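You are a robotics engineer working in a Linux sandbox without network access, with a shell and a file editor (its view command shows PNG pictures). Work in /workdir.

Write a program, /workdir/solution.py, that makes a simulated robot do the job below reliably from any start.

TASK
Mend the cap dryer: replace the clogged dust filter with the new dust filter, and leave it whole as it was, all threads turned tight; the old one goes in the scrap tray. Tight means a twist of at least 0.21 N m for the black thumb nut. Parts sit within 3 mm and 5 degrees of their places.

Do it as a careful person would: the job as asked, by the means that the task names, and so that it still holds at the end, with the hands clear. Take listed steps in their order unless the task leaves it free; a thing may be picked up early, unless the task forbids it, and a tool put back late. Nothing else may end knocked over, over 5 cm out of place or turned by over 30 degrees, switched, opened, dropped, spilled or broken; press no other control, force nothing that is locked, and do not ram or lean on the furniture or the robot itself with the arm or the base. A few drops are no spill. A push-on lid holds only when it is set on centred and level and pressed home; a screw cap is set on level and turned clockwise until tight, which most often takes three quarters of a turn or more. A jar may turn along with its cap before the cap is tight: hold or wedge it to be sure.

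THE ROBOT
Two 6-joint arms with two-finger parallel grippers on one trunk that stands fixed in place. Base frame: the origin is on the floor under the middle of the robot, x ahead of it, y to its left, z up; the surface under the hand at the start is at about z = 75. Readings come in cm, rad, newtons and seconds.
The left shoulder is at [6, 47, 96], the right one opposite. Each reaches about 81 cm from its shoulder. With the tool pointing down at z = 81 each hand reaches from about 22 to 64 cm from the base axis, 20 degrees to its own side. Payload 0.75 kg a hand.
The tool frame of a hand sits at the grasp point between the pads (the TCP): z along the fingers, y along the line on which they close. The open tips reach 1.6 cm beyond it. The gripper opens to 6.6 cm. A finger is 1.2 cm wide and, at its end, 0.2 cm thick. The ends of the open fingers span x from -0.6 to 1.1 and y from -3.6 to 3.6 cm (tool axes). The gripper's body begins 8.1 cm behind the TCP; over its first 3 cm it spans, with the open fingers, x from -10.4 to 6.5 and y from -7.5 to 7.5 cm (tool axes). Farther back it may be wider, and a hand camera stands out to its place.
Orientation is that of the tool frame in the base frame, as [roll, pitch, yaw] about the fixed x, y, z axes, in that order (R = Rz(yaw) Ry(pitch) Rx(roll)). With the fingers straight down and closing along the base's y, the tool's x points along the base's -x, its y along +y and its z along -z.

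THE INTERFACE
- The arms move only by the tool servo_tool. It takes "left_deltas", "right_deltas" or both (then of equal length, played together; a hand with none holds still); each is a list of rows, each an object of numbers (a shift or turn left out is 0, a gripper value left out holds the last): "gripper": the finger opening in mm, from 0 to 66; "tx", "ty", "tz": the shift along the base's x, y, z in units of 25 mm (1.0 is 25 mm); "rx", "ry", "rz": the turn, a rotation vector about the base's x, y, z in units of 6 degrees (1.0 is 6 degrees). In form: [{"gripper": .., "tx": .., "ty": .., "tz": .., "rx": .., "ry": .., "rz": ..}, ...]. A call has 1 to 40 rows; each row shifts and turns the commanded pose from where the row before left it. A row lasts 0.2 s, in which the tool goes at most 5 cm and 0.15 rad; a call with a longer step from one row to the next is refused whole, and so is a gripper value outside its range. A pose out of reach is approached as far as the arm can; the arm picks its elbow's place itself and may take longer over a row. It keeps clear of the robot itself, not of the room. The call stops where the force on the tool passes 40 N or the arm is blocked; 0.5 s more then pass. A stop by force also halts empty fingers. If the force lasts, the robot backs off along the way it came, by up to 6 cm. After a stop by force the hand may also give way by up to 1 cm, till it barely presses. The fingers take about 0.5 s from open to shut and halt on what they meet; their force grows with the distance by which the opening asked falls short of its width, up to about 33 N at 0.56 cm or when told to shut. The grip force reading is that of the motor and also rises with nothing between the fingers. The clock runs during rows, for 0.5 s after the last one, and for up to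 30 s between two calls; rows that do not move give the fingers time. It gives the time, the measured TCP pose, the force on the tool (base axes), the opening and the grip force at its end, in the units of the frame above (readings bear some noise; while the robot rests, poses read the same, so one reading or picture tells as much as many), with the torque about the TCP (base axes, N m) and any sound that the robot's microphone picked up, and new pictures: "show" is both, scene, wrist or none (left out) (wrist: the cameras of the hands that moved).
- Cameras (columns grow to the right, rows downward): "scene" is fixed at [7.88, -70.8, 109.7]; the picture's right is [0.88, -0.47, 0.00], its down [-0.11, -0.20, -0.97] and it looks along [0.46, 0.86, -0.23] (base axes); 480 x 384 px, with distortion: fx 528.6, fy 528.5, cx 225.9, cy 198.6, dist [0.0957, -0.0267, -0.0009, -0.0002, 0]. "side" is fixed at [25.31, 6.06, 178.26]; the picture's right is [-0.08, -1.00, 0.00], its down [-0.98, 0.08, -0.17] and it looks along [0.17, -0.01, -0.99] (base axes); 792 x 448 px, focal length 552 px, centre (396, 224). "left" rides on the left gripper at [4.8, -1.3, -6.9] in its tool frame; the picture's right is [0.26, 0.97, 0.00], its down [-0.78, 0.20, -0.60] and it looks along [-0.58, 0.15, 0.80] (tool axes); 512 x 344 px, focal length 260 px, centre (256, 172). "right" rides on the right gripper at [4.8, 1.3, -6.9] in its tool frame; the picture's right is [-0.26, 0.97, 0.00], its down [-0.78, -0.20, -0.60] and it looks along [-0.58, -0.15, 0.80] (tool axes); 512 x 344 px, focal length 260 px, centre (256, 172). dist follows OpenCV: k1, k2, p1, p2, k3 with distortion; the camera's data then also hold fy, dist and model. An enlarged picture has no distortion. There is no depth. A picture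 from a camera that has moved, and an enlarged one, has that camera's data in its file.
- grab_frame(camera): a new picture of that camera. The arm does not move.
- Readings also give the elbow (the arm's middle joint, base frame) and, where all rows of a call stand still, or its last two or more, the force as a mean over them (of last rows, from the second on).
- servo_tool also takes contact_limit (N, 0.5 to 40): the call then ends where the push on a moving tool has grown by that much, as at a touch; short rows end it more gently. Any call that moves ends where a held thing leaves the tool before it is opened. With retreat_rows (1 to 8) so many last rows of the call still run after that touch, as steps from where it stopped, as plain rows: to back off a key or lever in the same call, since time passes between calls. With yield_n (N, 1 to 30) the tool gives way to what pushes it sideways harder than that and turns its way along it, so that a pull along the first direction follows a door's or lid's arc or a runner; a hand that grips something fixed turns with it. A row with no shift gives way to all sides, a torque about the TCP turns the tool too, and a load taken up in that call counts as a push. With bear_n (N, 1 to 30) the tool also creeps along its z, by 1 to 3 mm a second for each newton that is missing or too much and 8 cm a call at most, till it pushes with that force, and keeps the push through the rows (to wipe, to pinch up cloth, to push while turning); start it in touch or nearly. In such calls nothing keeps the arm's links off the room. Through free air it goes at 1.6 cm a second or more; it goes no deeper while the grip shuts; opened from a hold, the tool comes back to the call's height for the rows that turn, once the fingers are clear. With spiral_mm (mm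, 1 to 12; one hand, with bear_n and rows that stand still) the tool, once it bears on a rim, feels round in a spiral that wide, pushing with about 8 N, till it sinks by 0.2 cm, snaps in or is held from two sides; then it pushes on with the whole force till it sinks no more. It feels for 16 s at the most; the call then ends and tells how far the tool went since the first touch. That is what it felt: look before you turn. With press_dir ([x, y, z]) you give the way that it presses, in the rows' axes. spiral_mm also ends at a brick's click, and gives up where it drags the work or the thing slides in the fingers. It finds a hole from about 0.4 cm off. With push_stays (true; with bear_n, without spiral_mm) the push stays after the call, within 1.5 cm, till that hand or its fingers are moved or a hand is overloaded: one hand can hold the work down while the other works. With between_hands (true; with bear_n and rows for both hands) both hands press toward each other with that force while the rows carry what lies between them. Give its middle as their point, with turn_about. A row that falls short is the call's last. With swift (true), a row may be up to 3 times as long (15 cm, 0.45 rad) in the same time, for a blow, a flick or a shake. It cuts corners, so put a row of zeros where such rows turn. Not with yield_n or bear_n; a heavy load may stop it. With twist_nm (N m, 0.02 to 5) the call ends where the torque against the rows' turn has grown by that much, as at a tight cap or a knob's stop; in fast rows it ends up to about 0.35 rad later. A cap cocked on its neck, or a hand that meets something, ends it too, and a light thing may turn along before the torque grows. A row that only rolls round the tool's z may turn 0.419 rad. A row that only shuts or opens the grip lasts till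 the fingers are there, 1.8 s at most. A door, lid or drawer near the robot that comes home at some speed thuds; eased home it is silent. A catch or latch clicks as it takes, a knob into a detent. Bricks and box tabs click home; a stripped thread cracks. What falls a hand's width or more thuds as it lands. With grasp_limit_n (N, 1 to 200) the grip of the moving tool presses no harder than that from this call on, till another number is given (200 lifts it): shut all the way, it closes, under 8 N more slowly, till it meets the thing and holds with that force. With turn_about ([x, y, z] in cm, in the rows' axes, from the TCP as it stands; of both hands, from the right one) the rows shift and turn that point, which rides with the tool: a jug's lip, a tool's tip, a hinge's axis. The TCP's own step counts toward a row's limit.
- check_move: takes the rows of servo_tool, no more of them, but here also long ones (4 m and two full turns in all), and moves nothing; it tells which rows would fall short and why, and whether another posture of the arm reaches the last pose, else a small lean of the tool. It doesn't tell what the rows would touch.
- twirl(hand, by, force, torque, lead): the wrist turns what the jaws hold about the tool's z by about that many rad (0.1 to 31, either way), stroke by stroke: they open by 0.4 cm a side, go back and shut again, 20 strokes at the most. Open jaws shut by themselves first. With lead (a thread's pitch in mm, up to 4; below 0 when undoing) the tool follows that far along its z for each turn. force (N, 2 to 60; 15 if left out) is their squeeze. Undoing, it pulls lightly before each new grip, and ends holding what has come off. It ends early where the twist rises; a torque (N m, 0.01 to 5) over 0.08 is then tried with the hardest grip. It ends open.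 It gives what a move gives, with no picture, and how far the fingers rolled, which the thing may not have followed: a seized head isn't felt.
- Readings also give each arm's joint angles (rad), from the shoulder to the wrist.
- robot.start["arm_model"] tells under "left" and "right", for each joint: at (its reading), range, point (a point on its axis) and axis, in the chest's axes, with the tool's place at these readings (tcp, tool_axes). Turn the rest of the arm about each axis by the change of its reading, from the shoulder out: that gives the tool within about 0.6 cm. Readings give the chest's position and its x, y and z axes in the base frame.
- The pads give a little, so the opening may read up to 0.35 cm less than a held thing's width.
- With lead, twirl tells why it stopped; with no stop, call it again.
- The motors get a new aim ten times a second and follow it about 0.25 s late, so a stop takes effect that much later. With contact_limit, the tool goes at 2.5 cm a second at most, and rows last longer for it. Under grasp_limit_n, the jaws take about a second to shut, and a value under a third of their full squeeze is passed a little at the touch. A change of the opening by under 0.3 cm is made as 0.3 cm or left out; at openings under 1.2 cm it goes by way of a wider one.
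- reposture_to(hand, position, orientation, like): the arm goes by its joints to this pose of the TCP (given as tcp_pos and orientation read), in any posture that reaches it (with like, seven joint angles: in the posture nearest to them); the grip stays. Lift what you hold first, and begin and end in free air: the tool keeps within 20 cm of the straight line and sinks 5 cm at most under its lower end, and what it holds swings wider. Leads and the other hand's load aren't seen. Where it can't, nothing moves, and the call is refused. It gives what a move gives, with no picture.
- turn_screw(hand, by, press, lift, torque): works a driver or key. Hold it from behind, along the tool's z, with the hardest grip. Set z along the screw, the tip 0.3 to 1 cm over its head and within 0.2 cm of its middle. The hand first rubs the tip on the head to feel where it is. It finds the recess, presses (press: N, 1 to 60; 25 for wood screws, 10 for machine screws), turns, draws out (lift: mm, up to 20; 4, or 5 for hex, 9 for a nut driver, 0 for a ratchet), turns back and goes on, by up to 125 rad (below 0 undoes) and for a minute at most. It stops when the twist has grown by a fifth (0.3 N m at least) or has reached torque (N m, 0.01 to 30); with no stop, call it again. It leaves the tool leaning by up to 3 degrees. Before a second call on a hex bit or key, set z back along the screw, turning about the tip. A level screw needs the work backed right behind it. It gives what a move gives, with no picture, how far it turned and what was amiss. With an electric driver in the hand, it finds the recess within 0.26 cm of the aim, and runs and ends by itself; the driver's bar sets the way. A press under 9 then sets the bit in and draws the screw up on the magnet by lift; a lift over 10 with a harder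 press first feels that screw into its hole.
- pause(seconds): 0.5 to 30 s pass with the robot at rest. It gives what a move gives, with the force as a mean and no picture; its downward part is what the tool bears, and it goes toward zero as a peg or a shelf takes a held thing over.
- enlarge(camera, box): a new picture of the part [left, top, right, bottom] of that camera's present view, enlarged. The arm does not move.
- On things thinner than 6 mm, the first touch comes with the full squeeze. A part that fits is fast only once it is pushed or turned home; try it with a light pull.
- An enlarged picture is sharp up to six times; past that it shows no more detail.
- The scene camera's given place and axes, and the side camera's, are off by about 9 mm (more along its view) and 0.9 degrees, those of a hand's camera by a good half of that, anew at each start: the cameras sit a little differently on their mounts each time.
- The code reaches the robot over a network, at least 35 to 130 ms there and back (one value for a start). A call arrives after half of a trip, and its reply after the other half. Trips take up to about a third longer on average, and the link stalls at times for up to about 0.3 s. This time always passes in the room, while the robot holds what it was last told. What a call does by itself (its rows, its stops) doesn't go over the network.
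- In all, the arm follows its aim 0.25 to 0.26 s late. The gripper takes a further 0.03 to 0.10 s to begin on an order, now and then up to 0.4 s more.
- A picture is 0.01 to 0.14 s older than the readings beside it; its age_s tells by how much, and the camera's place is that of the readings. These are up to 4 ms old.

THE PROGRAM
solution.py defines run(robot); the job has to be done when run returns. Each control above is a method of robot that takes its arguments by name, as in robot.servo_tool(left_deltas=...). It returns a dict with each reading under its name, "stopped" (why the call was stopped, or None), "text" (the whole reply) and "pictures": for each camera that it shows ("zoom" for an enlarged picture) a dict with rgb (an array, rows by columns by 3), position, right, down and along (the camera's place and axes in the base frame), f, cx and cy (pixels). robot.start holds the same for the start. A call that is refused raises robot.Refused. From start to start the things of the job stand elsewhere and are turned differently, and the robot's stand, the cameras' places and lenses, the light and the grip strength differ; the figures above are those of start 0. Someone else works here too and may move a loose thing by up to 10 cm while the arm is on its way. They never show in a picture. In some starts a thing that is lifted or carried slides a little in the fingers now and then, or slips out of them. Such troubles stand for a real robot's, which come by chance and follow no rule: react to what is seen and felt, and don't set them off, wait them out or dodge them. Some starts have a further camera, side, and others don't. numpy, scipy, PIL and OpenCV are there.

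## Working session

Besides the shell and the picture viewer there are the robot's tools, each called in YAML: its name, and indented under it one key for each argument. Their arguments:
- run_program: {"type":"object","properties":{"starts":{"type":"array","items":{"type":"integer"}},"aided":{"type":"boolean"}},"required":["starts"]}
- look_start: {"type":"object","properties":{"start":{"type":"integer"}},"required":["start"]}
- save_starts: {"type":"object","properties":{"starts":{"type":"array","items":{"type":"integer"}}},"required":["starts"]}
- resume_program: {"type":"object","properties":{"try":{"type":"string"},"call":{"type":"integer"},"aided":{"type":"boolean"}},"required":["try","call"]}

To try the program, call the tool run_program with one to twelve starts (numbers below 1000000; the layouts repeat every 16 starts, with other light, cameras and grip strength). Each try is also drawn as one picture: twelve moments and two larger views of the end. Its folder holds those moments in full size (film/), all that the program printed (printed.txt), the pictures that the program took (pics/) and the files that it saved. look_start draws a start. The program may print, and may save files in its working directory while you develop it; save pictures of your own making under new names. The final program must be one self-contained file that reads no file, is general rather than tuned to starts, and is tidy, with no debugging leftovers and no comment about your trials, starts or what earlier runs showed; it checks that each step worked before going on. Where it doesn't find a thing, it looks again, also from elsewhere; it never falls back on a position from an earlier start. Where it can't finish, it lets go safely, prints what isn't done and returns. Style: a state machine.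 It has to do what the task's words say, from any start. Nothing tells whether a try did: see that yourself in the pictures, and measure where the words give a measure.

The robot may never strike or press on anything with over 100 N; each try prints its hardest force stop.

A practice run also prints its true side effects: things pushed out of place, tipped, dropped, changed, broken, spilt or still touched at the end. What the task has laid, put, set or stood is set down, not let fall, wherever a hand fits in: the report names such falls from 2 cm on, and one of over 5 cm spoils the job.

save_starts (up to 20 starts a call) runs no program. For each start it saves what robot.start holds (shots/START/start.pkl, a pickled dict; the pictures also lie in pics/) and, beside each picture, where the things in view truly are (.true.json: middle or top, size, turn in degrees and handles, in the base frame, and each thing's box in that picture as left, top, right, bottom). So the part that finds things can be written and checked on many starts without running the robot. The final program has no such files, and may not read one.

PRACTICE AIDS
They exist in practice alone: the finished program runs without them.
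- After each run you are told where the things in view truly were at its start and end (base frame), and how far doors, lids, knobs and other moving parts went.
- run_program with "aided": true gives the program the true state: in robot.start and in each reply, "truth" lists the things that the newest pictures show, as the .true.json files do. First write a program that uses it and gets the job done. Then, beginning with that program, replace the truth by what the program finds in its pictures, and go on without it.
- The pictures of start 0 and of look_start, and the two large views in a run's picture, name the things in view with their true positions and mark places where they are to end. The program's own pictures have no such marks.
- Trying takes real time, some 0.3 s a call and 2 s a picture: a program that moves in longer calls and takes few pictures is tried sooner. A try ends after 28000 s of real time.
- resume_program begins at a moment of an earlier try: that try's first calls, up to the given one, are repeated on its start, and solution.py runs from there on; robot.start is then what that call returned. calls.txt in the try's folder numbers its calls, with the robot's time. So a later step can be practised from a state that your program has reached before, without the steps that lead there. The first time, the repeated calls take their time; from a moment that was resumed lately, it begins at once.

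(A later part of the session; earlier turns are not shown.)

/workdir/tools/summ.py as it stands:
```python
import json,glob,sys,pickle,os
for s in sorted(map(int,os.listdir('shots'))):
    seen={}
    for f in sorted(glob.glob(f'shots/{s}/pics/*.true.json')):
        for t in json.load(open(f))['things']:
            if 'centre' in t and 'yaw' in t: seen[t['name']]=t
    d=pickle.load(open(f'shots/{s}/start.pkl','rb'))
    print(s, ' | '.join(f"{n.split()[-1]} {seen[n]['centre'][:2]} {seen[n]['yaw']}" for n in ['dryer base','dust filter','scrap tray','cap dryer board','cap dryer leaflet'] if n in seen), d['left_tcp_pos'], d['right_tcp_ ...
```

```bash
cd /workdir && cat dev/load.py dev/rec.py dev/hdr.py dev/exp1.py solution.py; python3 tools/summ.py
```

```text
import glob,sys,pickle
sys.path[:0]=['/workdir/dev','/workdir/tools']
for _f in sorted(glob.glob('/workdir/src/*.py')): exec(compile(open(_f).read(),_f,'exec'))
np.set_printoptions(precision=2, suppress=True, linewidth=170)
from mont import mont
def bright(rgb,g=1.4): return np.ascontiguousarray(np.clip(255*(rgb[...,::-1]/255.)**(1/g),0,255).astype(np.uint8))
def dots(im,U,col=(0,255,0),s=1,r=14):
    for q in U: cv2.circle(im,tuple(np.int32((q*s-.5)*16)),r,col,-1,cv2.LINE_AA,4)
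class Rec:
    """robot wrapper that logs"""
    def __init__(s,robot):
        s.r=robot; s.start=robot.start; s.Refused=robot.Refused; s.log=[('start',{},robot.start)]; s.truth={}; s.take(robot.start); s.n=0
    def take(s,r):
        seen={}
        for t in r.get('truth',[]): seen.setdefault(t['name'],[]).append(t)
        s.truth.update(seen)
        if 't' in r: s.t=r['t']
    def __getattr__(s,name):
        def f(**kw):
            r=getattr(s.r,name)(**kw); s.n+=1; s.log.append((name,kw,r)); s.take(r); return r
        return f
    def save(s): pickle.dump(s.log,open('log.pkl','wb'))
def show(name,view,things,g=1.5):
    im=bright(view.rgb,g); s=1.5; im=cv2.resize(im,None,fx=s,fy=s,interpolation=cv2.INTER_CUBIC)
    for k,(sol,T) in enumerate(things):
        rows=visible_outline(view,sol,T,things[:k]+things[k+1:],spacing=7)
        if len(rows): dots(im,view.project(rows[:,:3])[0],[(0,255,0),(0,0,255),(255,0,255),(0,255,255)][k%4],s,12)
    cv2.imwrite(name+'.png',im)
def keep_state(rec,arms,B,extra=None):
    st=dict(n=rec.n,arms=[{k:v for k,v in a.__dict__.items() if k not in('robot','load')} for a in arms],P=B.P,D=B.dryer,extra=extra)
    for a in st['arms']: a['chain']=dict(a['chain'].__dict__)
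    pickle.dump(st,open(f'state.pkl','wb')); print('STATE at call',rec.n)
def load_state(rec,path):
    st=pickle.load(open(path,'rb')); arms=[]
    for d in st['arms']:
        a=Arm.__new__(Arm); a.__dict__.update(d); c=Chain.__new__(Chain); c.__dict__.update(d['chain']); a.chain=c; a.robot=rec; a.load=None; arms.append(a)
    B=Belief(arms); B.P=st['P']; B.dryer=st['D']; rec.n=st['n']
    return arms,B,st['extra']
def wrap_run(body):
    def run(robot):
        sys.stdout=open('log.txt','w',buffering=1)
        rec=Rec(robot)
        try: body(rec)
        except Exception:
            import traceback; traceback.print_exc(file=sys.stdout)
        rec.save()
    return run
def fmt(e): return '%s %s'%(np.round(e[:3],2),np.round(np.degrees(e[3:]),1))
exec(open('/workdir/dev/load.py').read()); exec(open('/workdir/dev/rec.py').read())
BASE=[Box(10.5,5.75,0.25,5.5,0.7)]
HOOD=[Cylinder(4.2,5.5,12.5,drawn='tsb'),Cylinder(1.85,12.5,19,drawn='s'),Box(9.7,1.5,5.5,6.0,drawn='top')]
NUTS=[Cylinder(1.4,6.3,7.4,8.2),Cylinder(1.4,6.3,7.4,-8.2)]
CAGE=[Ring(7.7,13.9),Cylinder(1.0,19.3,21.2,drawn='fs')]
def heading(A,p): return math.atan2(*(A.chain.shoulder[:2]-np.asarray(p)[:2])[::-1])
def uv(h): return np.array([np.cos(h),np.sin(h),0])
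def brief(r,h): return {k.replace(h+'_',''):v for k,v in r.items() if k not in('text','pictures','truth') and not k.startswith(('chest','left' if h=='right' else 'right')) and 'elbow' not in k}
def tr(rec,name,near=None):
    ts=rec.truth.get(name,[])
    if near is not None: ts=sorted(ts,key=lambda t:norm(np.array(t['centre'][:2])-near[:2]))[:1]
    return [(t['centre'],t['yaw'],t['tilt']) for t in ts]
def snap(rec,name,cam='scene',box=None):
    r=rec.enlarge(camera=cam,box=box) if box else rec.grab_frame(camera=cam)
    cv2.imwrite(name+'.png',bright(r['pictures']['zoom' if box else cam]['rgb'],1.6))
exec(open('/workdir/dev/hdr.py').read())
def disc(h,inner): return [Cylinder(3.585,0,h),Ring(inner,h),Cylinder(1.1,h,h+1.3,drawn='ts'),Ring(0.44,h+1.3)]
GUARD,CHAR,DUST=disc(.4,3.25),disc(.7,3.36),disc(1.2,3.36)
STUDS=[Cylinder(.24,5.5,7.1,x,'s') for x in(8.2,-8.2)]
POST=[Cylinder(.37,5.5,11.3,0,'s')]
NUT=[Cylinder(1.385,.35,1.4),Ring(.33,1.4)]
HOOD0=[Cylinder(4.18,0,7,drawn='tsb'),Cylinder(1.79,7,13.5,drawn='st'),Ring(1.55,13.5),Box(9.7,1.5,0,.5,drawn='top'),Ring(.35,.5,8.2),Ring(.35,.5,-8.2)]
def held_spread(A,T,pivot=0.12):
    y=A.T[:3,1]; S=np.diag([.25]*3+[.02,.02,.06])**2
    g=np.r_[np.cross(y,T[:3,3]-A.tips),y]*pivot
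    return S+np.outer(g,g)
def fit_held(A,v,sol,hold):
    P=A.T@hold; f=find_pose([v],sol,P,held_spread(A,P),search=12); return inv(A.T)@f.T,f
def lower(A,goal,height,z_to,verbose=True):
    """goal(z): tool pose; height(): present height"""
    step=0.22
    while height()>z_to:
        z=height(); r=A.move(goal(z-step),pressing=True)
        if verbose: print('     step %.2f z %.2f'%(step,height()),fmt(A.miss(goal(height()))),A.force,r['stopped'] or '')
        if z-height()>0.08: step=0.22
        else:
            step+=0.11
            if step>0.5: return False
    return True
def align(A,goal,tol=0.04,tries=8):
    for i in range(tries):
        A.move(goal); m=A.miss(goal)
        if norm(m[:2])<tol and abs(m[2])<0.15: break
    return i+1,norm(m[:2])
HOOD0=[Cylinder(4.17,0,7,drawn='tsb'),Cylinder(1.8,7,12.7,drawn='sb'),Cylinder(1.55,12.7,13.5,drawn='t'),Ring(1.38,13.5),Box(9.68,1.5,0,.5,drawn='top'),Ring(.37,.5,8.2),Ring(.37,.5,-8.2)]
def lower(A,goal,height,z_to,verbose=True,lim=7.5):
    step=0.22
    for i in range(30):
        z=height()
        if z<z_to: return True
        r=A.move(goal(z-step),pressing=True)
        if verbose: print('     step %.2f z %.2f'%(step,height()),fmt(A.miss(goal(height()))),A.force,r['stopped'] or '')
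        if A.force[2]>lim: return False
        step=0.22 if z-height()>0.08 else min(step+0.11,0.6)
    return False
exec(open('/workdir/dev/exp1.py').read())
STUDS=[Cylinder(.3,5.5,7.0,x,'st') for x in(8.2,-8.2)]
CG=[Ring(7.7,.5),Cylinder(1.0,5.9,7.8,drawn='ts'),Ring(2.1,5.9)]
def body(rec):
    arms,B,hold=load_state(rec,'/workdir/runs/025_start4/state.pkl'); L,R=arms
    def D(z,dx=0,dy=0,dt=0): return B.dryer@upright(dx,dy,z,dt)
    c=B.dryer[:3,3]
    L.move(pose(L.T[:3,3]+2*UP,L.T[:3,:3]),.5); L.move(pose(L.T[:3,3]+18*UP,L.T[:3,:3]))
    C=upright(44.6,31.9,c[2]); hd=heading(L,C[:3,3])
    def keep(tag,v,T): pickle.dump((v.rgb,v.f,v.centre,inv(T)@v.camera),open(f'{tag}.pkl','wb'))
    L.move(tool_at(apply(C,(0,0,24)),hd,0),opening=4)
    for k,(p,ln) in enumerate([((0,0,18),-.4),((-9,3,11),.5),((0,0,12),0),((0,0,8.8),0)]):
        L.move(tool_at(apply(C,p),hd,ln)); v=L.look(); f=find_pose([v],CG,C,np.diag([1,1,.05,.01,.01,.001])**2,search=20); C=upright(*f.T[:3,3]); print(f.share,f.count,C[:3,3],tr(rec,'dome cage')); show(f'c{k}',v,[(CG,C)]); keep(f'c{k}',v,C)
    L.move(tool_at(apply(C,(0,0,6.6)),hd,0),.5); print(align(L,tool_at(apply(C,(0,0,6.4)),hd,0),.1,3)); L.grip(0,40); print(L.opening); hold=inv(L.T)@C
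    L.move(C@pose((0,0,20))@inv(hold))
    B.loosen(.4,.03)
    for k,(dx,dy) in enumerate([(0,0),(.3,0),(0,-.3),(0,0)]):
        L.move(D(20.5)@upright(0,0,0,-yaw_of(B.dryer))@inv(hold))
        v=L.look(); h0=hold; hold,f=fit_held(L,v,CG,hold); print('held %.2f %d'%(f.share,f.count),fmt(twist_between(h0,hold)))
        M=BASE+[Cylinder(4.17,5.5,12.5,drawn='t')]
        f=B.sight(L,[v],M,[(HOOD0[1:],D(5.5)),(CG,L.T@hold)],search=15,least=.3); print('  dryer',f and (round(f.share,2),f.count),B.dryer[:3,3],np.degrees(yaw_of(B.dryer)).round(2))
        show(f't{k}',v,[(BASE,B.dryer),(CG,L.T@hold),(HOOD0,D(5.5))]); keep(f't{k}',v,L.T@hold)
        height=lambda:(inv(B.dryer)@L.T@hold)[2,3]
        goal=lambda z:D(z,dx,dy)@upright(0,0,0,-yaw_of(B.dryer))@inv(hold)
        L.move(goal(18.6),.6); print(align(L,goal(18.2),.1,3))
        lower(L,goal,height,10,k==0 or True); print('RESULT',height(),tr(rec,'dome cage'),tr(rec,'air hood'))
        if k<3: L.move(L.T,urge=0); L.move(goal(19),.5)
    L.move(L.T,urge=0); L.grip(4); L.move(pose(L.T[:3,3]+6*UP,L.T[:3,:3]),1); v=L.look(); show('e',v,[(BASE,B.dryer),(CG,D(13.4))]); print(tr(rec,'dome cage'))
run=wrap_run(body)
0 base [44.8, 5.8] -51.0 | filter [35.2, 32.6] 12.0 | tray [55.1, -19.8] -90.0 | board [45.0, 4.7] -90.0 [31.97, 14.97, 102.68] [32.81, -12.89, 105.73] [-0.0, 0.02, 96.0] ['scene', 'right', 'left', 'side'] [  7.88 -70.8  109.7 ] 260.2
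1 base [45.5, 12.4] -84.0 | filter [31.6, 27.0] -139.0 | tray [50.3, -24.3] -90.0 | board [40.1, 0.1] -90.0 [36.0, 21.13, 104.68] [28.2, -6.22, 107.46] [-0.02, 0.0, 96.0] ['scene', 'right', 'left', 'side'] [   2.63 -104.79  129.11] 260.2
2 base [48.3, 7.7] -88.0 | filter [34.9, 30.7] 142.0 | tray [51.2, -14.7] -91.0 | board [41.5, 9.9] -91.0 [31.0, 16.89, 109.99] [33.29, -11.54, 102.42] [0.01, 0.01, 96.01] ['scene', 'right', 'left', 'side'] [-26.23  89.86 138.62] 260.2
3 base [36.7, -8.9] -98.0 | filter [36.0, 21.9] 78.0 | tray [53.5, -27.2] -89.0 | board [43.1, -2.8] -89.0 | leaflet [76.0, 1.5] -84.0 [34.86, 4.56, 99.32] [38.19, -35.6, 111.85] [0.0, -0.01, 96.01] ['scene', 'right', 'left', 'side'] [ -14.3  -104.7   127.75] 260.2
4 base [34.0, 10.4] -103.0 | filter [29.4, 32.5] 156.0 | tray [46.4, -11.9] -90.0 | board [36.6, 12.6] -90.0 | leaflet [70.8, 7.0] -91.0 [34.87, 22.92, 102.62] [28.53, -4.56, 106.78] [-0.01, 0.02, 95.97] ['scene', 'right', 'left', 'side'] [ 18.85  87.   114.36] 260.2
5 base [39.2, 5.8] -134.0 | filter [36.9, 36.1] -165.0 | tray [49.7, -13.3] -90.0 | board [39.8, 11.2] -90.0 [30.53, 17.87, 109.13] [33.56, -10.69, 103.48] [0.01, 0.02, 96.02] ['scene', 'right', 'left', 'side'] [-25.55  43.01 118.35] 260.2
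6 base [49.4, 9.4] -95.0 | filter [42.6, 28.6] 171.0 | tray [50.9, -20.0] -91.0 | board [41.4, 4.7] -91.0 | leaflet [76.5, 2.3] -93.0 [31.72, 15.54, 106.52] [34.49, -7.17, 99.37] [0.01, 0.0, 96.01] ['scene', 'right', 'left', 'side'] [  6.29  71.04 112.67] 260.2
7 base [36.8, 8.6] -94.0 | filter [35.6, 27.6] -3.0 | tray [53.6, -20.1] -90.0 | board [43.5, 4.4] -90.0 [39.41, 28.32, 103.36] [27.94, -7.29, 105.82] [0.03, -0.02, 96.0] ['scene', 'right', 'left', 'side'] [ 18.93   9.93 176.04] 260.2
8 base [31.6, 0.7] -90.0 | filter [32.5, 28.5] -135.0 | tray [46.9, -16.6] -91.0 | board [37.3, 8.1] -91.0 [26.46, 11.73, 108.23] [32.19, -14.36, 99.5] [0.01, -0.0, 96.01] ['scene', 'right', 'left', 'side'] [-24.24 -44.63 123.65] 260.2
9 base [39.5, 6.2] -127.0 | filter [32.3, 31.1] -166.0 | tray [53.6, -19.2] -88.0 | board [42.8, 5.0] -88.0 [36.78, 19.8, 102.7] [33.88, -9.74, 99.44] [-0.0, 0.0, 95.99] ['scene', 'right', 'left', 'side'] [ 19.41  79.28 127.7 ] 260.2
10 base [43.3, 1.7] -44.0 | filter [37.1, 26.8] -113.0 | tray [54.2, -18.9] -91.0 | board [44.5, 5.7] -91.0 [33.15, 12.18, 105.23] [33.19, -11.87, 99.47] [0.01, -0.0, 95.99] ['scene', 'right', 'left', 'side'] [ 35.52  83.8  119.64] 260.2
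11 base [52.2, 16.4] -113.0 | filter [37.3, 21.3] -90.0 | tray [54.7, -15.7] -159.0 | board [47.2, 1.3] -90.0 [34.36, 29.5, 103.74] [28.35, -5.02, 106.18] [0.01, 0.0, 95.99] ['scene', 'right', 'left', 'side'] [ 25.62  76.16 114.66] 260.2
12 base [36.1, 13.5] -128.0 | filter [33.2, 35.3] -88.0 | tray [46.5, -12.5] -90.0 | board [36.5, 12.0] -90.0 [34.64, 30.41, 107.64] [28.4, -4.7, 104.11] [-0.01, -0.0, 96.0] ['scene', 'right', 'left', 'side'] [ 11.91 121.77 118.51] 260.2
13 base [42.2, 27.9] -61.0 | filter [27.1, 30.6] -89.0 | tray [45.0, -6.3] -20.0 | board [37.4, 10.7] -89.0 [31.43, 48.35, 101.81] [28.73, 2.46, 99.27] [0.02, -0.0, 96.01] ['scene', 'right', 'left', 'side'] [-20.74 -42.46 108.4 ] 260.2
14 base [29.0, 3.3] -86.0 | filter [33.0, 20.8] -94.0 | tray [40.6, -16.9] 161.0 | board [36.0, 0.2] -90.0 [26.66, 11.17, 106.58] [27.75, -8.03, 107.54] [0.0, -0.01, 96.0] ['scene', 'right', 'left', 'side'] [-18.41 -54.34 122.38] 260.2
15 base [31.3, 5.1] -101.0 | filter [34.8, 32.2] 87.0 | tray [47.8, -17.4] -91.0 | board [38.2, 7.3] -91.0 | leaflet [70.8, 16.3] -85.0 [31.43, 16.17, 104.9] [32.68, -13.18, 99.51] [-0.0, -0.0, 96.0] ['scene', 'right', 'left', 'side'] [  0.45  79.   120.06] 260.2
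```

```bash
cd /workdir && ls start0/pics shots/4 shots/4/pics runs/010_start4 runs/025_start4; cat shots/4/pics/*side.true.json | head -c 5000; cat runs/025_start4/log.txt | head -80
```

```text
runs/010_start4:
calls.txt
film
film.png
log.pkl
log.txt
o0.png
o1.png
o2.png
o3.png
o4.png
pics
printed.txt
solution.py
state.pkl
z2.png
z3.png
z4.png

runs/025_start4:
calls.txt
film
film.png
log.pkl
log.txt
printed.txt
solution.py
state.pkl

shots/4:
pics
start.pkl

shots/4/pics:
000_left.json
000_left.png
000_left.true.json
000_right.json
000_right.png
000_right.true.json
000_scene.json
000_scene.png
000_scene.true.json
000_side.json
000_side.png
000_side.true.json

start0/pics:
000_left.json
000_left.png
000_right.json
000_right.png
000_scene.json
000_scene.png
000_side.json
000_side.png
{"time_s": 0.0, "things": [{"name": "dryer base", "centre": [34.0, 10.4, 81.5], "size": [21.0, 11.5, 11.5], "yaw": -103.0, "tilt": 0, "foot_top_z": [75.8, 87.3], "box": [319, 204, 438, 289]}, {"name": "dust filter", "centre": [29.4, 32.5, 77.0], "size": [7.2, 7.2, 2.5], "yaw": 156.0, "tilt": 0, "foot_top_z": [75.8, 78.3], "box": [262, 302, 302, 342]}, {"name": "air hood", "centre": [34.0, 10.4, 88.0], "size": [19.4, 8.4, 13.5], "yaw": -103.0, "tilt": 0, "foot_top_z": [81.3, 94.8], "box": [323, 214, 429, 267]}, {"name": "dome cage", "centre": [34.0, 10.4, 93.1], "size": [15.4, 15.4, 7.8], "yaw": -103.0, "tilt": 0, "foot_top_z": [89.2, 97.0], "box": [329, 192, 420, 282]}, {"name": "black thumb nut", "centre": [35.9, 18.4, 82.5], "size": [2.8, 2.8, 1.4], "yaw": -103.0, "tilt": 0, "foot_top_z": [81.8, 83.2], "box": [324, 246, 340, 261]}, {"name": "black thumb nut", "centre": [32.2, 2.4, 82.5], "size": [2.8, 2.8, 1.4], "yaw": -103.0, "tilt": 0, "foot_top_z": [81.8, 83.2], "box": [412, 225, 428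, 241]}, {"name": "dryer scrap", "top": [46.4, -11.9, 76.2], "size": [11.9, 11.9], "yaw": -90.0}, {"name": "cap dryer board", "centre": [36.6, 12.6, 75.4], "size": [64.0, 35.0, 0.8], "yaw": -90.0, "tilt": 0, "foot_top_z": [75.0, 75.8], "box": [176, 112, 547, 402]}, {"name": "scrap tray", "centre": [46.4, -11.9, 77.0], "size": [12.5, 12.5, 2.5], "yaw": -90.0, "tilt": 0, "foot_top_z": [75.8, 78.3], "box": [410, 113, 475, 184]}, {"name": "cap dryer leaflet", "centre": [70.8, 7.0, 88.3], "size": [42.0, 19.3, 26.5], "yaw": -91.0, "tilt": 0, "foot_top_z": [75.0, 101.5], "box": [154, 0, 425, 161]}, {"name": "box lid", "centre": [51.3, 60.8, 85.0], "size": [23.3, 36.7, 1.5], "yaw": -88.0, "tilt": 0, "foot_top_z": [84.2, 85.8], "box": [0, 173, 167, 398]}]}first 1033 None [] [([34.4, 18.8, 83.3], -113.0, 11)] -98.0 [ 0.   -0.09  0.09] [-3.9  3.3  5.1] 2.51 1.095
open 1034 None [] [([34.5, 18.7, 83.1], -113.0, 0)] -98.0 [ 0.05  0.26 -0.03] [-1.2  1.2  1.8] 3.8 1.079
0 1049 None [] [([34.3, 18.8, 83.0], 20.0, 0)] -97.0 [-0.02  0.07  0.03] [ 0.1 -1.2  0. ] 3.83 2.746
1 1061 None [] [([34.0, 19.0, 83.0], 157.0, 0)] -96.0 [-0.02 -0.1  -0.02] [ 5.3 -4.6 -3.9] 3.8 2.728
2 1074 None [] [([34.0, 19.0, 82.9], -66.0, 0)] -96.0 [ 0.2   0.23 -0.02] [ 5.5 -3.2  0.3] 3.8 2.729
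3 1087 None [] [([34.0, 19.0, 82.9], 106.0, 0)] -96.0 [-0.2  -0.17  0.08] [ 1.4 -0.6 -1.4] 3.86 2.725
4 1100 None [] [([34.1, 19.0, 82.8], -69.0, 0)] -97.0 [0.03 0.16 0.03] [ 1.8 -2.  -1.1] 3.83 2.736
5 1112 None [] [([34.1, 19.0, 82.7], 66.0, 0)] -97.0 [ 0.11  0.27 -0.02] [ 5.2 -3.8  0.4] 3.8 2.733
6 1126 None [] [([34.1, 19.0, 82.7], -159.0, 0)] -97.0 [0.12 0.23 0.02] [ 6.3 -5.7 -1.4] 3.8 2.728
7 1139 None [] [([34.1, 19.1, 82.6], -15.0, 0)] -96.0 [ 0.14  0.17 -0.01] [ 4.1 -2.9  0.4] 3.83 2.722
8 1153 None [] [([34.1, 19.1, 82.6], 124.0, 0)] -96.0 [-0.12 -0.17 -0.02] [ 0.8  0.  -1. ] 3.76 2.723
9 1166 None [] [([34.2, 19.1, 82.5], -85.0, 0)] -97.0 [0.18 0.24 0.  ] [ 2.5 -2.8  1.3] 3.8 2.733
10 1175 stopped in row 18 (left hand): the held thing left the tool; the commanded pose is now the measured one [] [([34.3, 19.1, 82.5], -130.0, 0)] -97.0 [ 0.08  0.02 -0.02] [-0.3  0.5  0.8] 0.79 1.332
STATE at call 782
grip 1180 None [] [([34.2, 19.1, 82.5], -129.0, 0)] -97.0 [ 0.18 -0.07  0.05] [-0.6  0.3  5.6] 2.51 2.759
step0 1181 None [] [([34.2, 19.1, 82.5], -129.0, 0)] -97.0 [ 0.05 -0.2   0.24] [-3.5  3.   4.5] 2.51 2.754
step1 1182 None [] [([34.2, 19.1, 82.5], -131.0, 0)] -97.0 [ 0.01 -0.46  0.3 ] [-6.3  4.9  2.8] 2.51 2.712
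step2 1182 None [] [([34.2, 19.1, 82.5], -133.0, 0)] -97.0 [ 0.03 -0.49  0.32] [-6.9  4.5  2.8] 2.51 2.67
step3 1183 None [] [([34.2, 19.1, 82.5], -134.0, 0)] -97.0 [0.17 0.05 0.4 ] [-3.6  2.8  3.1] 2.51 2.638
step4 1184 None [] [([34.2, 19.1, 82.5], -135.0, 0)] -97.0 [0.18 0.02 0.41] [-2.4  2.7  3.8] 2.51 2.603
step5 1185 None [] [([34.2, 19.1, 82.5], -136.0, 0)] -97.0 [0.1  0.02 0.44] [-2.5  0.7  4.6] 2.51 2.568
step6 1186 None [] [([34.2, 19.1, 82.5], -137.0, 0)] -97.0 [ 0.07 -0.07  0.46] [-3.2  2.5  3.3] 2.51 2.527
step7 1186 None [] [([34.2, 19.1, 82.5], -139.0, 0)] -97.0 [ 0.05 -0.08  0.42] [-5.5  2.6  4.6] 2.51 2.488
step8 1187 None [] [([34.2, 19.1, 82.5], -140.0, 0)] -97.0 [ 0.06 -0.13  0.52] [-4.2  0.6  3. ] 2.51 2.448
step9 1188 None [] [([34.2, 19.1, 82.5], -141.0, 0)] -97.0 [-0.04 -0.22  0.45] [-5.6  2.9  1.8] 2.51 2.415
step10 1189 None [] [([34.2, 19.1, 82.5], -143.0, 0)] -97.0 [-0.04 -0.26  0.43] [-4.6  2.8  2.5] 2.51 2.375
step11 1189 None [] [([34.2, 19.1, 82.5], -145.0, 0)] -97.0 [ 0.14 -0.11  0.51] [-3.1  0.9  4.1] 2.51 2.333
step12 1190 None [] [([34.2, 19.1, 82.5], -145.0, 0)] -97.0 [0.32 0.09 0.46] [-1.6  0.   1.7] 2.51 2.297
step13 1191 None [] [([34.2, 19.1, 82.5], -146.0, 0)] -97.0 [0.19 0.12 0.47] [-2.5  0.   3.1] 2.51 2.251
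step14 1192 None [] [([34.2, 19.1, 82.5], -146.0, 0)] -97.0 [ 0.12  0.25 -0.06] [-1.8 -0.2  3.6] 2.51 2.173
step15 1192 None [] [([34.2, 19.1, 82.5], -146.0, 0)] -97.0 [-0.23  0.2   0.49] [-2.7  0.9  3.7] 2.48 2.161
step16 1193 None [] [([34.2, 19.1, 82.5], -147.0, 0)] -97.0 [0.05 0.04 0.53] [-2.4  0.6  3.9] 2.48 2.137
step17 1194 None [] [([34.2, 19.1, 82.5], -148.0, 0)] -97.0 [-0.13  0.09  0.56] [-5.3  0.4  1.5] 2.48 2.102
step18 1195 None [] [([34.2, 19.1, 82.5], -150.0, 0)] -97.0 [-0.28 -0.28  0.69] [-6.   1.8  1. ] 2.48 2.06
step19 1196 None [] [([34.2, 19.1, 82.5], -152.0, 0)] -97.0 [0.2  0.54 0.63] [-2.5 -0.7  4.8] 2.48 2.035
step20 1196 None [] [([34.3, 19.1, 82.5], -152.0, 0)] -97.0 [-0.17 -0.05  0.18] [-3.3  1.8  6.8] 2.34 1.925
step21 1197 None [] [([34.3, 19.1, 82.5], -152.0, 0)] -97.0 [0.03 0.02 0.15] [-3.4 -0.3  8.9] 2.28 1.892
step22 1198 None [] [([34.3, 19.1, 82.5], -152.0, 0)] -97.0 [-0.06 -0.13  0.22] [-4.8  1.   6.2] 2.24 1.857
step23 1199 None [] [([34.3, 19.1, 82.5], -152.0, 0)] -97.0 [-0.12 -0.21  0.21] [-5.   1.2  6.2] 2.21 1.823
step24 1199 None [] [([34.3, 19.1, 82.5], -153.0, 0)] -97.0 [-0.1  -0.17  0.25] [-4.  -0.8  7. ] 2.18 1.781
step25 1200 None [] [([34.3, 19.1, 82.5], -153.0, 0)] -97.0 [-0.01 -0.14  0.27] [-5.4 -0.3  5.3] 2.18 1.742
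step26 1201 None [] [([34.3, 19.1, 82.5], -153.0, 0)] -97.0 [0.08 0.   0.29] [-6.5  0.7  4.4] 2.15 1.708
step27 1202 None [] [([34.3, 19.1, 82.5], -153.0, 0)] -97.0 [-0.02  0.22  0.41] [-5.4 -1.1  7. ] 2.15 1.674
```

View /workdir/start0/pics/000_side.png

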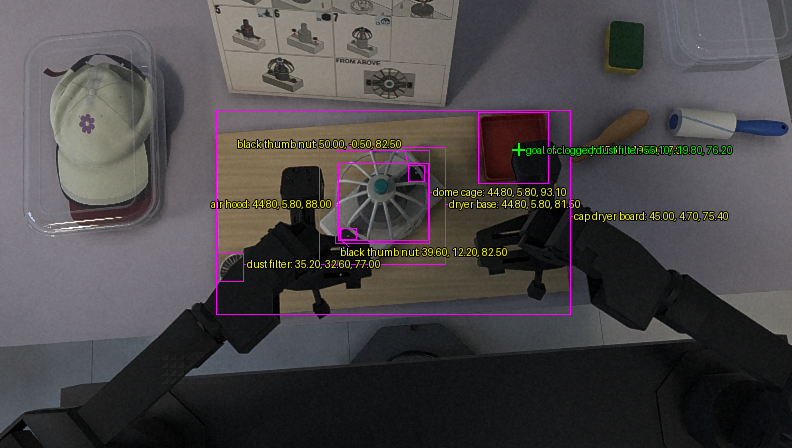

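View /workdir/start0/pics/000_left.png

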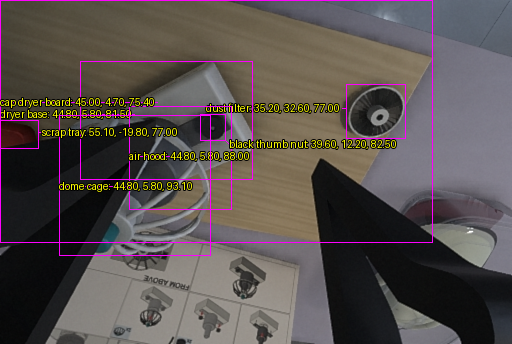

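View /workdir/start0/pics/000_scene.png

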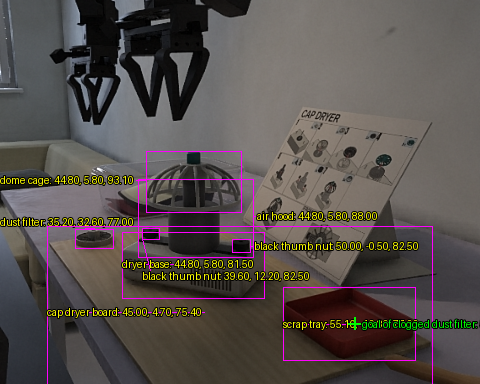

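```bash
cd /workdir && python3 -c "
import pickle,numpy as np
np.set_printoptions(precision=4,suppress=True,linewidth=170)
for n in (4,11):
  s=pickle.load(open(f'shots/{n}/start.pkl','rb'))
  print(s.keys())
  for side in('left','right'):
    m=s['arm_model'][side]
    for k,v in m.items(): print(side,k,np.array(v))
  print(s['chest position'],s['chest axes'])
"; cat runs/010_start4/solution.py; cat runs/010_start4/log.txt | head -60
```

```text
dict_keys(['stopped', 'text', 't', 'left_tcp_pos', 'left_orientation', 'left_contact_force', 'left_moment', 'left_gripper_width', 'left_finger_force', 'left_joint angles', 'left_elbow', 'right_tcp_pos', 'right_orientation', 'right_contact_force', 'right_moment', 'right_gripper_width', 'right_finger_force', 'right_joint angles', 'right_elbow', 'chest position', 'chest axes', 'pictures', 'arm_model'])
left at [0.6941 0.0698 0.     1.5985 0.0021 1.4889 0.6905]
left range [[-3.0543  3.0543]
 [-1.8151  1.2217]
 [ 0.      0.    ]
 [ 0.0349  3.1067]
 [-3.0543  3.0543]
 [-1.8326  2.1991]
 [-3.0543  3.0543]]
left point [[ 6.   47.   -4.8 ]
 [ 6.   47.    0.  ]
 [ 6.   47.    0.  ]
 [12.18 41.86 29.51]
 [27.48 29.13 27.56]
 [35.12 22.76 26.59]
 [34.98 22.85 16.11]]
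left axis [[ 0.      0.     -1.    ]
 [ 0.6397  0.7686  0.    ]
 [ 0.      0.      0.    ]
 [ 0.6397  0.7686  0.    ]
 [-0.765   0.6367  0.0975]
 [ 0.6396  0.7687 -0.002 ]
 [ 0.0134 -0.0086  0.9999]]
left slides [False False False False False False False]
left tcp [34.86 22.93  6.61]
left tool_axes [[-0.9999  0.0026  0.0127]
 [ 0.0027  1.      0.0085]
 [-0.0126  0.0086 -0.9999]]
right at [1.0824 0.4829 0.     0.8538 0.0021 1.8213 1.0765]
right range [[-3.0543  3.0543]
 [-1.8151  1.2217]
 [ 0.      0.    ]
 [ 0.0349  3.1067]
 [-3.0543  3.0543]
 [-1.8326  2.1991]
 [-3.0543  3.0543]]
right point [[  6.   -47.    -4.81]
 [  6.   -47.     0.  ]
 [  6.   -47.     0.  ]
 [ 15.01 -30.04  23.8 ]
 [ 24.14 -12.86  28.45]
 [ 28.7   -4.27  30.77]
 [ 28.6   -4.41  20.29]]
right axis [[ 0.      0.      1.    ]
 [-0.8831  0.4692  0.    ]
 [ 0.      0.      0.    ]
 [-0.8831  0.4692  0.    ]
 [ 0.4564  0.859   0.232 ]
 [-0.8833  0.4687  0.002 ]
 [-0.0095 -0.0135 -0.9999]]
right slides [False False False False False False False]
right tcp [28.52 -4.54 10.79]
right tool_axes [[-0.9999 -0.0055  0.0087]
 [-0.0057  0.9999 -0.0134]
 [-0.0087 -0.0135 -0.9999]]
[-0.01, 0.02, 95.97] [[1.0, -0.0002, 0.0], [0.0002, 1.0, 0.0], [0.0, 0.0, 1.0]]
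dict_keys(['stopped', 'text', 't', 'left_tcp_pos', 'left_orientation', 'left_contact_force', 'left_moment', 'left_gripper_width', 'left_finger_force', 'left_joint angles', 'left_elbow', 'right_tcp_pos', 'right_orientation', 'right_contact_force', 'right_moment', 'right_gripper_width', 'right_finger_force', 'right_joint angles', 'right_elbow', 'chest position', 'chest axes', 'pictures', 'arm_model'])
left at [ 0.5531 -0.0736  0.      1.7328  0.0002  1.4975  0.5503]
left range [[-3.0543  3.0543]
 [-1.8151  1.2217]
 [ 0.      0.    ]
 [ 0.0349  3.1067]
 [-3.0543  3.0543]
 [-1.8326  2.1991]
 [-3.0543  3.0543]]
left point [[ 6.   47.   -4.8 ]
 [ 6.   47.    0.  ]
 [ 6.   47.    0.  ]
 [ 9.17 45.04 30.36]
 [26.13 34.58 28.59]
 [34.6  29.34 27.71]
 [34.47 29.42 17.24]]
left axis [[ 0.      0.     -1.    ]
 [ 0.5253  0.8509  0.    ]
 [ 0.      0.      0.    ]
 [ 0.5253  0.8509  0.    ]
 [-0.8476  0.5233  0.0881]
 [ 0.5253  0.8509 -0.0001]
 [ 0.0128 -0.0078  0.9999]]
left slides [False False False False False False False]
left tcp [34.35 29.5   7.74]
left tool_axes [[-0.9999  0.0019  0.012 ]
 [ 0.002   1.      0.0078]
 [-0.012   0.0078 -0.9999]]
right at [1.0814 0.4538 0.     0.9219 0.0005 1.7841 1.0755]
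right range [[-3.0543  3.0543]
 [-1.8151  1.2217]
 [ 0.      0.    ]
 [ 0.0349  3.1067]
 [-3.0543  3.0543]
 [-1.8326  2.1991]
 [-3.0543  3.0543]]
right point [[  6.   -47.    -4.81]
 [  6.   -47.     0.  ]
 [  6.   -47.     0.  ]
 [ 14.7  -30.67  24.35]
 [ 23.92 -13.35  28.23]
 [ 28.53  -4.69  30.17]
 [ 28.44  -4.86  19.7 ]]
right axis [[ 0.      0.      1.    ]
 [-0.8827  0.47    0.    ]
 [ 0.      0.      0.    ]
 [-0.8827  0.47    0.    ]
 [ 0.4611  0.8659  0.1939]
 [-0.8827  0.4699  0.0005]
 [-0.009  -0.0158 -0.9998]]
right slides [False False False False False False False]
right tcp [28.36 -5.01 10.2 ]
right tool_axes [[-1.     -0.0053  0.0083]
 [-0.0054  0.9999 -0.0158]
 [-0.0082 -0.0158 -0.9998]]
[0.01, 0.0, 95.99] [[1.0, -0.0002, 0.0], [0.0002, 1.0, 0.0], [0.0, 0.0, 1.0]]
exec(open('/workdir/dev/hdr.py').read())
def body(rec):
    arms,B,_=load_state(rec,'/workdir/runs/009_start4/state.pkl'); L,R=arms
    L.move(tool_at(L.tips+2*UP,heading(L,L.tips)))
    p=np.array([45,33,102.5]); L.move(tool_at(p,heading(L,p)))
    p[2]=75.8+6.4+1.2; L.move(tool_at(p,heading(L,p)))
    for i in range(7):
        r=L.play([np.array([0,0,-.3,0,0,0])]); print(L.tips,L.force,r['stopped'])
    L.grip(3); 
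    for by in (1.0,2.0,-4.0):
        r=L.call('twirl',hand='left',by=by,lead=1*np.sign(by)); print(brief(r,'left'))
    L.grip(6.6); L.move(tool_at(p+18*UP,heading(L,p)))
    c=B.dryer[:3,3]; hd=heading(L,c); M=BASE+HOOD+NUTS
    for k,(dh,d,z,lean) in enumerate([(.6,5,23,0),(-.6,5,23,0),(.7,14,15,.3),(-.6,14,12,.4),(0,14,10,.5)]):
        L.move(tool_at(c+uv(hd+dh)*d+z*UP,hd+dh,lean))
        v=L.look(); f=B.sight(L,[v],M,search=10); print(f and (f.share,f.count),np.degrees(L.offsets),B.dryer[:3,3],np.degrees(yaw_of(B.dryer))); show(f'o{k}',v,[(M,B.dryer)])
        if k>1:
            z=L.look_closer(v,apply(B.dryer,(-8.2,0,6.5)),2.5); show(f'z{k}',z,[(M,B.dryer)],2)
    keep_state(rec,arms,B)
run=wrap_run(body)
[44.67 33.07 83.01] [1.5 0.3 3.2] None
[44.69 33.06 82.77] [ 1.3 -0.5  3.3] None
[44.7  33.02 82.52] [ 2.2 -0.6  3.4] None
[44.69 33.03 82.31] [ 0.6 -0.2  5.7] None
[44.73 32.95 82.22] [-1.   0.  10.7] None
[44.83 32.94 82.2 ] [-0.8  0.4 16.5] None
[44.93 32.89 82.2 ] [-2.7  0.9 20.9] None
{'stopped': None, 't': 59.7, 'tcp_pos': [45.21, 33.32, 83.4], 'orientation': [3.13, -0.016, 1.763], 'contact_force': [0.2, 0.1, 0.4], 'mean force': [-0.3, 0.28, 0.19], 'moment': [-0.03, 0.05, 0.03], 'gripper_width': 3.27, 'finger_force': 0.1, 'joint angles': [0.346, 0.407, 0.0, 1.799, -0.026, 0.934, -1.019], 'fingers rolled': 0.995, 'strokes': 2}
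{'stopped': 'the grip shut on nothing', 't': 126.3, 'tcp_pos': [45.39, 33.11, 82.65], 'orientation': [-3.138, -0.026, 0.857], 'contact_force': [4.0, -2.0, -2.4], 'mean force': [3.3, -1.32, -1.8], 'moment': [0.06, 0.15, 0.02], 'gripper_width': 6.14, 'finger_force': 13.9, 'joint angles': [0.351, 0.426, 0.0, 1.798, -0.035, 0.911, -1.913], 'fingers rolled': 1.85, 'strokes': 4}
{'stopped': 'the jaws are shut, and hold nothing', 't': 128.3, 'tcp_pos': [45.31, 33.13, 82.71], 'orientation': [-3.133, -0.023, 0.856], 'contact_force': [-4.8, 1.0, -1.8], 'mean force': [-3.87, 1.27, -2.69], 'moment': [-0.18, -0.24, 0.02], 'gripper_width': 6.01, 'finger_force': 15.6, 'joint angles': [0.351, 0.426, 0.0, 1.796, -0.031, 0.92, -1.916], 'fingers rolled': 0.0, 'strokes': 0}
(0.7647058823529411, 182) [-0.11  0.13  0.02  1.73  0.53  1.45] [33.62 10.03 75.75] -103.26466409825768
(0.7300613496932515, 119) [-0.11  0.08  0.04  1.75  0.51  1.63] [33.62 10.03 75.75] -103.09789702157353
(0.7092511013215859, 161) [-0.12  0.09  0.28  1.76  0.25  1.93] [33.64 10.02 75.6 ] -102.91210833189827
(0.673469387755102, 165) [-0.1  -0.04  0.21  2.    0.28  1.67] [33.59 10.01 75.69] -102.94400062895498
(0.6693548387096774, 166) [-0.14 -0.09  0.26  1.97  0.35  1.5 ] [33.56 10.01 75.71] -103.06402655233418
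STATE at call 75
```

```bash
cd /workdir && cat runs/017_start4/solution.py; echo ------; cat runs/018_start4/solution.py; echo -----; cat runs/025_start4/solution.py; echo ----; cat runs/024_start4/solution.py
```

```text
exec(open('/workdir/dev/hdr.py').read())
def body(rec):
    arms,B,_=load_state(rec,'/workdir/runs/014_start4/state.pkl'); L,R=arms
    lean=np.radians(-8); s=-1
    def at(z,turn=0,p=None):
        T=tool_at(apply(B.dryer,(s*8.2,0,z)) if p is None else (p[0],p[1],B.dryer[2,3]+z),yaw_of(B.dryer)+(s>0)*np.pi,lean); T=T@pose((0.27,0,0))
        return T@pose((0,0,0),rot((0,0,turn)))
    def strokes(n,a,force,**kw):
        ax=L.reading[:3,2]; k=math.ceil(abs(a)/0.4); Z=np.zeros(6); t=np.r_[0,0,0,ax*a/k]
        return L.play(([Z]+[t]*k+[Z,Z]+[-t]*k+[Z])*n,([0]*(k+2)+[3.8]*(k+2))*n,grasp_limit_n=force,**kw)
    def park(p):
        L.settle(at(7.2),0.12); L.grip(0,40); L.move(at(7.6)); print('pull',L.force,fmt(L.miss(at(7.6)))); assert L.force[2]>-9; L.move(at(10)); L.move(at(14)); L.move(at(14,0,p)); L.move(at(2,0,p)); L.move(at(0.9,0,p)); L.move(at(0.6,0,p)); L.grip(3.8); L.move(at(20,0,p))
    park((39,23))
    s=1
    L.move(at(26)); L.move(at(12))
    M=BASE+HOOD+NUTS[:1]; B.loosen(0.2,0.02)
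    v=L.look(); f=B.sight(L,[v],M,search=10); show('a0',v,[(M,B.dryer)]); print(f.share)
    for z in (9,7.6,7.0,6.65): r=L.move(at(z,.7)); print(fmt(L.miss(at(z,.7))),1000*L.slack)
    L.move(at(6.65,.7),urge=0)
    strokes(1,-0.4,40)
    for i in range(12):
        L.move(at(6.7+min(.6,i*0.06),0.7),urge=0.3); r=strokes(3,-1.4,8); print(r['stopped'],fmt(L.miss(at(6.7+min(.6,i*0.06),0.7))))
        if r['stopped']: L.grip(3.8)
    park((25,12))
    c=B.dryer[:3,3]; hd=yaw_of(B.dryer)-np.pi/2
    def H(z,p=c): return tool_at((p[0],p[1],c[2]+z),hd,0.1)
    L.move(H(26),opening=5.5); v=L.look(); show('a1',v,[(BASE+HOOD,B.dryer)]); L.move(H(18)); L.settle(H(16.5),0.1); L.grip(0,40); print('hood',L.opening)
    keep_state(rec,arms,B)
    for z in (17,17.5,18,19,21,23,25):
        r=L.move(H(z)); print(z,L.force,r['stopped'],r.get('sound'),fmt(L.miss(H(z))))
    v=L.look(); show('a2',v,[(BASE,B.dryer)]); snap(rec,'s0','scene',[150,150,300,270])
    p=(47.5,13)
    L.move(H(25,p)); L.move(H(12,p)); L.move(H(11.2,p)); L.move(H(11,p)); print(L.force); L.grip(6.6); L.move(H(25,p))
    snap(rec,'s1','scene',[185,200,265,264])
    for k,(dh,d,z,ln) in enumerate([(0,2,17,0),(.7,7,12,.5),(0,11,9,.9)]):
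        h0=heading(L,c)+dh
        L.move(tool_at(c+uv(h0)*d+z*UP,h0,ln))
        v=L.look(); f=B.sight(L,[v],BASE,search=10); print(f and (f.share,f.count)); show(f'o{k}',v,[(BASE,B.dryer)])
        z=L.look_closer(v,apply(B.dryer,(0,0,8.5)),4.5); show(f'z{k}',z,[(BASE,B.dryer)],2)
        pickle.dump((z.rgb,z.f,z.centre,inv(B.dryer)@z.camera),open(f'z{k}.pkl','wb'))
    for n,ts in rec.truth.items(): print(ts)
    keep_state(rec,arms,B)
run=wrap_run(body)
------
exec(open('/workdir/dev/exp1.py').read())
def body(rec):
    arms,B,_=load_state(rec,'/workdir/runs/017_start4/state.pkl'); L,R=arms
    c=B.dryer[:3,3]; hd=heading(L,c); ln=0.17
    def G(z,p=None): return tool_at(apply(B.dryer,(0,0,z)) if p is None else (p[0],p[1],c[2]+z),hd,ln)
    def D(z,dx=0,dy=0): return B.dryer@pose((dx,dy,z))
    L.move(G(17),opening=3.6)
    def take(sol,z0,h,others):
        L.move(G(z0+h+4)); v=L.look(); f=B.sight(L,[v],BASE+STUDS,others+[(sol,D(z0))]); L.move(G(z0+h+1)); align(L,G(z0+h+.45),0.08); L.grip(0,40); print('grip',L.opening)
        hold=inv(L.T)@D(z0); L.move(D(z0+.7)@inv(hold)); L.move(D(14.5)@inv(hold)); return hold
    hold=take(GUARD,10,.4,[(CHAR,D(8)),(DUST,D(5.5))])
    def trial(sol,hold,others,z0,dx,dy,tag):
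        L.move(D(13.5)@inv(hold)); L.move(D(12.0)@inv(hold))
        v=L.look(); h0=hold; hold,f=fit_held(L,v,sol,hold); print(tag,'held %.2f'%f.share,fmt(twist_between(h0,hold)))
        f=B.sight(L,[v],BASE+STUDS,others+[(sol,L.T@hold)]); print('  dryer',f and (round(f.share,2),f.count),B.dryer[:3,3],np.degrees(yaw_of(B.dryer)).round(2))
        show(tag,v,[(BASE+STUDS,B.dryer),(sol,L.T@hold)]+others)
        goal=lambda z:D(z,dx,dy)@inv(hold); height=lambda:(inv(B.dryer)@L.T@hold)[2,3]
        print('  align',align(L,goal(11.75)))
        ok=lower(L,goal,height,11.0); print('  RESULT',dx,dy,ok,(inv(B.dryer)@L.T@hold)[:3,3])
        return hold,ok
    oth=[(CHAR,D(8)),(DUST,D(5.5))]
    for k,(dx,dy) in enumerate([(0,0),(.1,0),(-.1,0),(0,.1),(0,-.1),(.2,0),(-.2,0),(0,.2),(0,-.2)]):
        hold,ok=trial(GUARD,hold,oth,10,dx,dy,f't{k}')
    def put(hold,p):
        T=upright(p[0],p[1],c[2],yaw_of(B.dryer)); L.move(D(14)@inv(hold)); L.move(T@pose((0,0,14))@inv(hold)); L.move(T@pose((0,0,.8))@inv(hold))
        print(lower(L,lambda z:T@pose((0,0,z))@inv(hold),lambda:(L.T@hold)[2,3]-c[2],-1)); L.move(L.T,urge=0); L.grip(3.6); L.move(T@pose((0,0,16))@inv(hold))
    put(hold,(24,24))
    L.move(G(17)); hold=take(CHAR,8,.7,oth[1:]); put(hold,(23,-2))
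    L.move(G(17)); hold=take(DUST,5.5,1.2,[])
    L.move(D(15,-4,4)@inv(hold)); snap(rec,'s1','scene',[185,200,265,264]); L.move(D(15)@inv(hold))
    for k,(dx,dy) in enumerate([(0,0),(.15,0),(-.15,0),(0,0)]):
        hold,ok=trial(DUST,hold,[],5.5,dx,dy,f'u{k}')
    for z in (9,7,6): L.move(D(z)@inv(hold)); print(L.force,fmt(L.miss(D(z)@inv(hold))))
    lower(L,lambda z:D(z)@inv(hold),lambda:(inv(B.dryer)@L.T@hold)[2,3],4); L.move(L.T,urge=0); L.grip(3.6); L.move(G(17)); v=L.look(); show('e',v,[(BASE+STUDS+POST,B.dryer),(DUST,D(5.5))])
    keep_state(rec,arms,B)
run=wrap_run(body)
-----
exec(open('/workdir/dev/exp1.py').read())
def body(rec):
    arms,B,hold=load_state(rec,'/workdir/runs/024_start4/state.pkl'); L,R=arms
    lean=np.radians(-8); s=-1
    nut=apply(B.dryer,(-8.2,0,7))
    def at(z,turn=0):
        T=tool_at(apply(B.dryer,(s*8.2,0,z)),yaw_of(B.dryer)+(s>0)*np.pi,lean); T=T@pose((0.27,0,0))
        return T@pose((0,0,0),rot((0,0,turn)))
    def strokes(n,a,force,**kw):
        ax=L.reading[:3,2]; k=math.ceil(abs(a)/0.4); Z=np.zeros(6); t=np.r_[0,0,0,ax*a/k]
        return L.play(([Z]+[t]*k+[Z,Z]+[-t]*k+[Z])*n,([0]*(k+2)+[3.8]*(k+2))*n,grasp_limit_n=force,**kw)
    def rep(tag,r): print(tag,'%.0f'%rec.t,r['stopped'],[l for l in r['text'].split('\n') if 'sound' in l],tr(rec,'black thumb nut',nut),tr(rec,'dryer base')[0][1],L.moment,L.force,L.opening,round(L.q[5],3))
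    ax=L.reading[:3,2]
    r=L.play([np.r_[0,0,0,ax*.35]]*2); rep('first',r)
    r=L.grip(3.8); rep('open',r)
    for i in range(18):
        z=max(6.65,7.2-.06*i)
        L.move(at(z,-0.7),urge=0.3); r=strokes(3,1.4,8,twist_nm=0.15); rep(i,r)
        if r['stopped']:
            r=L.grip(3.8)
            if i>9: break
    L.move(at(6.65,-0.7),urge=0.3)
    keep_state(rec,arms,B)
    r=L.grip(0,40); rep('grip',r)
    ax=L.reading[:3,2]
    for i in range(28):
        r=L.play([np.r_[0,0,0,ax*.04]]); rep('step%d'%i,r)
run=wrap_run(body)
----
exec(open('/workdir/dev/exp1.py').read())
STUDS=[Cylinder(.3,5.5,7.0,x,'st') for x in(8.2,-8.2)]
def body(rec):
    arms,B,hold=load_state(rec,'/workdir/runs/023_start4/state.pkl'); L,R=arms
    def D(z,dx=0,dy=0,dt=0): return B.dryer@upright(dx,dy,z,dt)
    nut=apply(B.dryer,(-8.2,0,7))
    def trial(hold,dx,dy,tag):
        L.move(L.T,urge=0); L.move(pose(L.T[:3,3]+UP,L.T[:3,:3]),.3); L.move(D(10,-11.5)@inv(hold)); B.loosen(.1,.01)
        v=L.look(); h0=hold; hold,f=fit_held(L,v,NUT,hold); print(tag,'held %.2f %d'%(f.share,f.count),fmt(twist_between(h0,hold)))
        oth=[(HOOD0,D(5.5))]
        f=B.sight(L,[v],BASE+STUDS,oth+[(NUT,L.T@hold)],search=15); print('  dryer',f and (round(f.share,2),f.count),B.dryer[:3,3],np.degrees(yaw_of(B.dryer)).round(2))
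        height=lambda:(inv(B.dryer)@L.T@hold)[2,3]
        goal=lambda z:D(z,dx-8.2,dy)@inv(hold)
        L.move(goal(8.6),1); L.move(goal(7.7),.5); print(align(L,goal(7.4),.08,3),height())
        t=rec.t
        r=L.play([np.zeros(6)]*2,bear_n=4,spiral_mm=4,press_dir=[0,0,-1]); print(r['text'][:420],rec.t-t)
        print('  RESULT',dx,dy,fmt(twist_between(D(0,-8.2),L.T@hold)),L.force,tr(rec,'black thumb nut',nut),tr(rec,'dryer base'))
        return hold
    for k,(dx,dy) in enumerate([(0,0),(.25,0),(0,.25),(-.25,0),(0,-.25),(0,0)]):
        hold=trial(hold,dx,dy,f't{k}')
    keep_state(rec,arms,B,hold)
run=wrap_run(body)
```

```bash
cd /workdir && cp -r src src_old && python3 - <<'E'
import json,glob,numpy as np
for n in range(16):
    seen={}
    for f in glob.glob(f'shots/{n}/pics/*.true.json'):
        for t in json.load(open(f))['things']:
            if 'centre' in t: seen[(t['name'],tuple(t['centre']))]=t
    b=[t for t in seen.values() if t['name']=='cap dryer board'][0]
    out=[]
    for t in seen.values():
        if t['name'] in('dryer base','dust filter','air hood','dome cage','black thumb nut','cap dryer board','scrap tray','filter guard','charcoal filter','clogged dust filter'): continue
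        c=np.array(t['centre'][:2])-b['centre'][:2]; a=np.radians(t['yaw']); s=np.array(t['size'][:2])/2
        e=np.abs([[np.cos(a),np.sin(a)],[np.sin(a),np.cos(a)]])@s
        gap=np.abs(c)-e-[17.5,32]
        if gap.max()<14: out.append('%s gap %.0f top %.0f (%+.0f,%+.0f)'%(t['name'],gap.max(),t['foot_top_z'][1],*c))
    print(n,'; '.join(out))
E
```

```text
0 Traceback (most recent call last):
  File "<stdin>", line 11, in <module>
KeyError: 'yaw'
```

```bash
cd /workdir && python3 - <<'E'
import json,glob,numpy as np
for n in range(16):
    seen={}
    for f in glob.glob(f'shots/{n}/pics/*.true.json'):
        for t in json.load(open(f))['things']:
            if 'centre' in t: seen[(t['name'],tuple(t['centre']))]=t
    b=[t for t in seen.values() if t['name']=='cap dryer board'][0]
    out=[]
    for t in seen.values():
        if t['name'] in('dryer base','dust filter','air hood','dome cage','black thumb nut','cap dryer board','scrap tray','filter guard','charcoal filter','clogged dust filter'): continue
        c=np.array(t['centre'][:2])-b['centre'][:2]; a=np.radians(t.get('yaw',0)); s=np.array(t['size'][:2])/2
        e=np.abs([[np.cos(a),np.sin(a)],[np.sin(a),np.cos(a)]])@s
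        gap=np.abs(c)-e-[17.5,32]
        if gap.max()<14: out.append('%s gap %.0f top %.0f (%+.0f,%+.0f)'%(t['name'],gap.max(),t['foot_top_z'][1],*c))
    print(n,'; '.join(out))
E
```

```text
0 Traceback (most recent call last):
  File "<stdin>", line 11, in <module>
KeyError: 'size'
```

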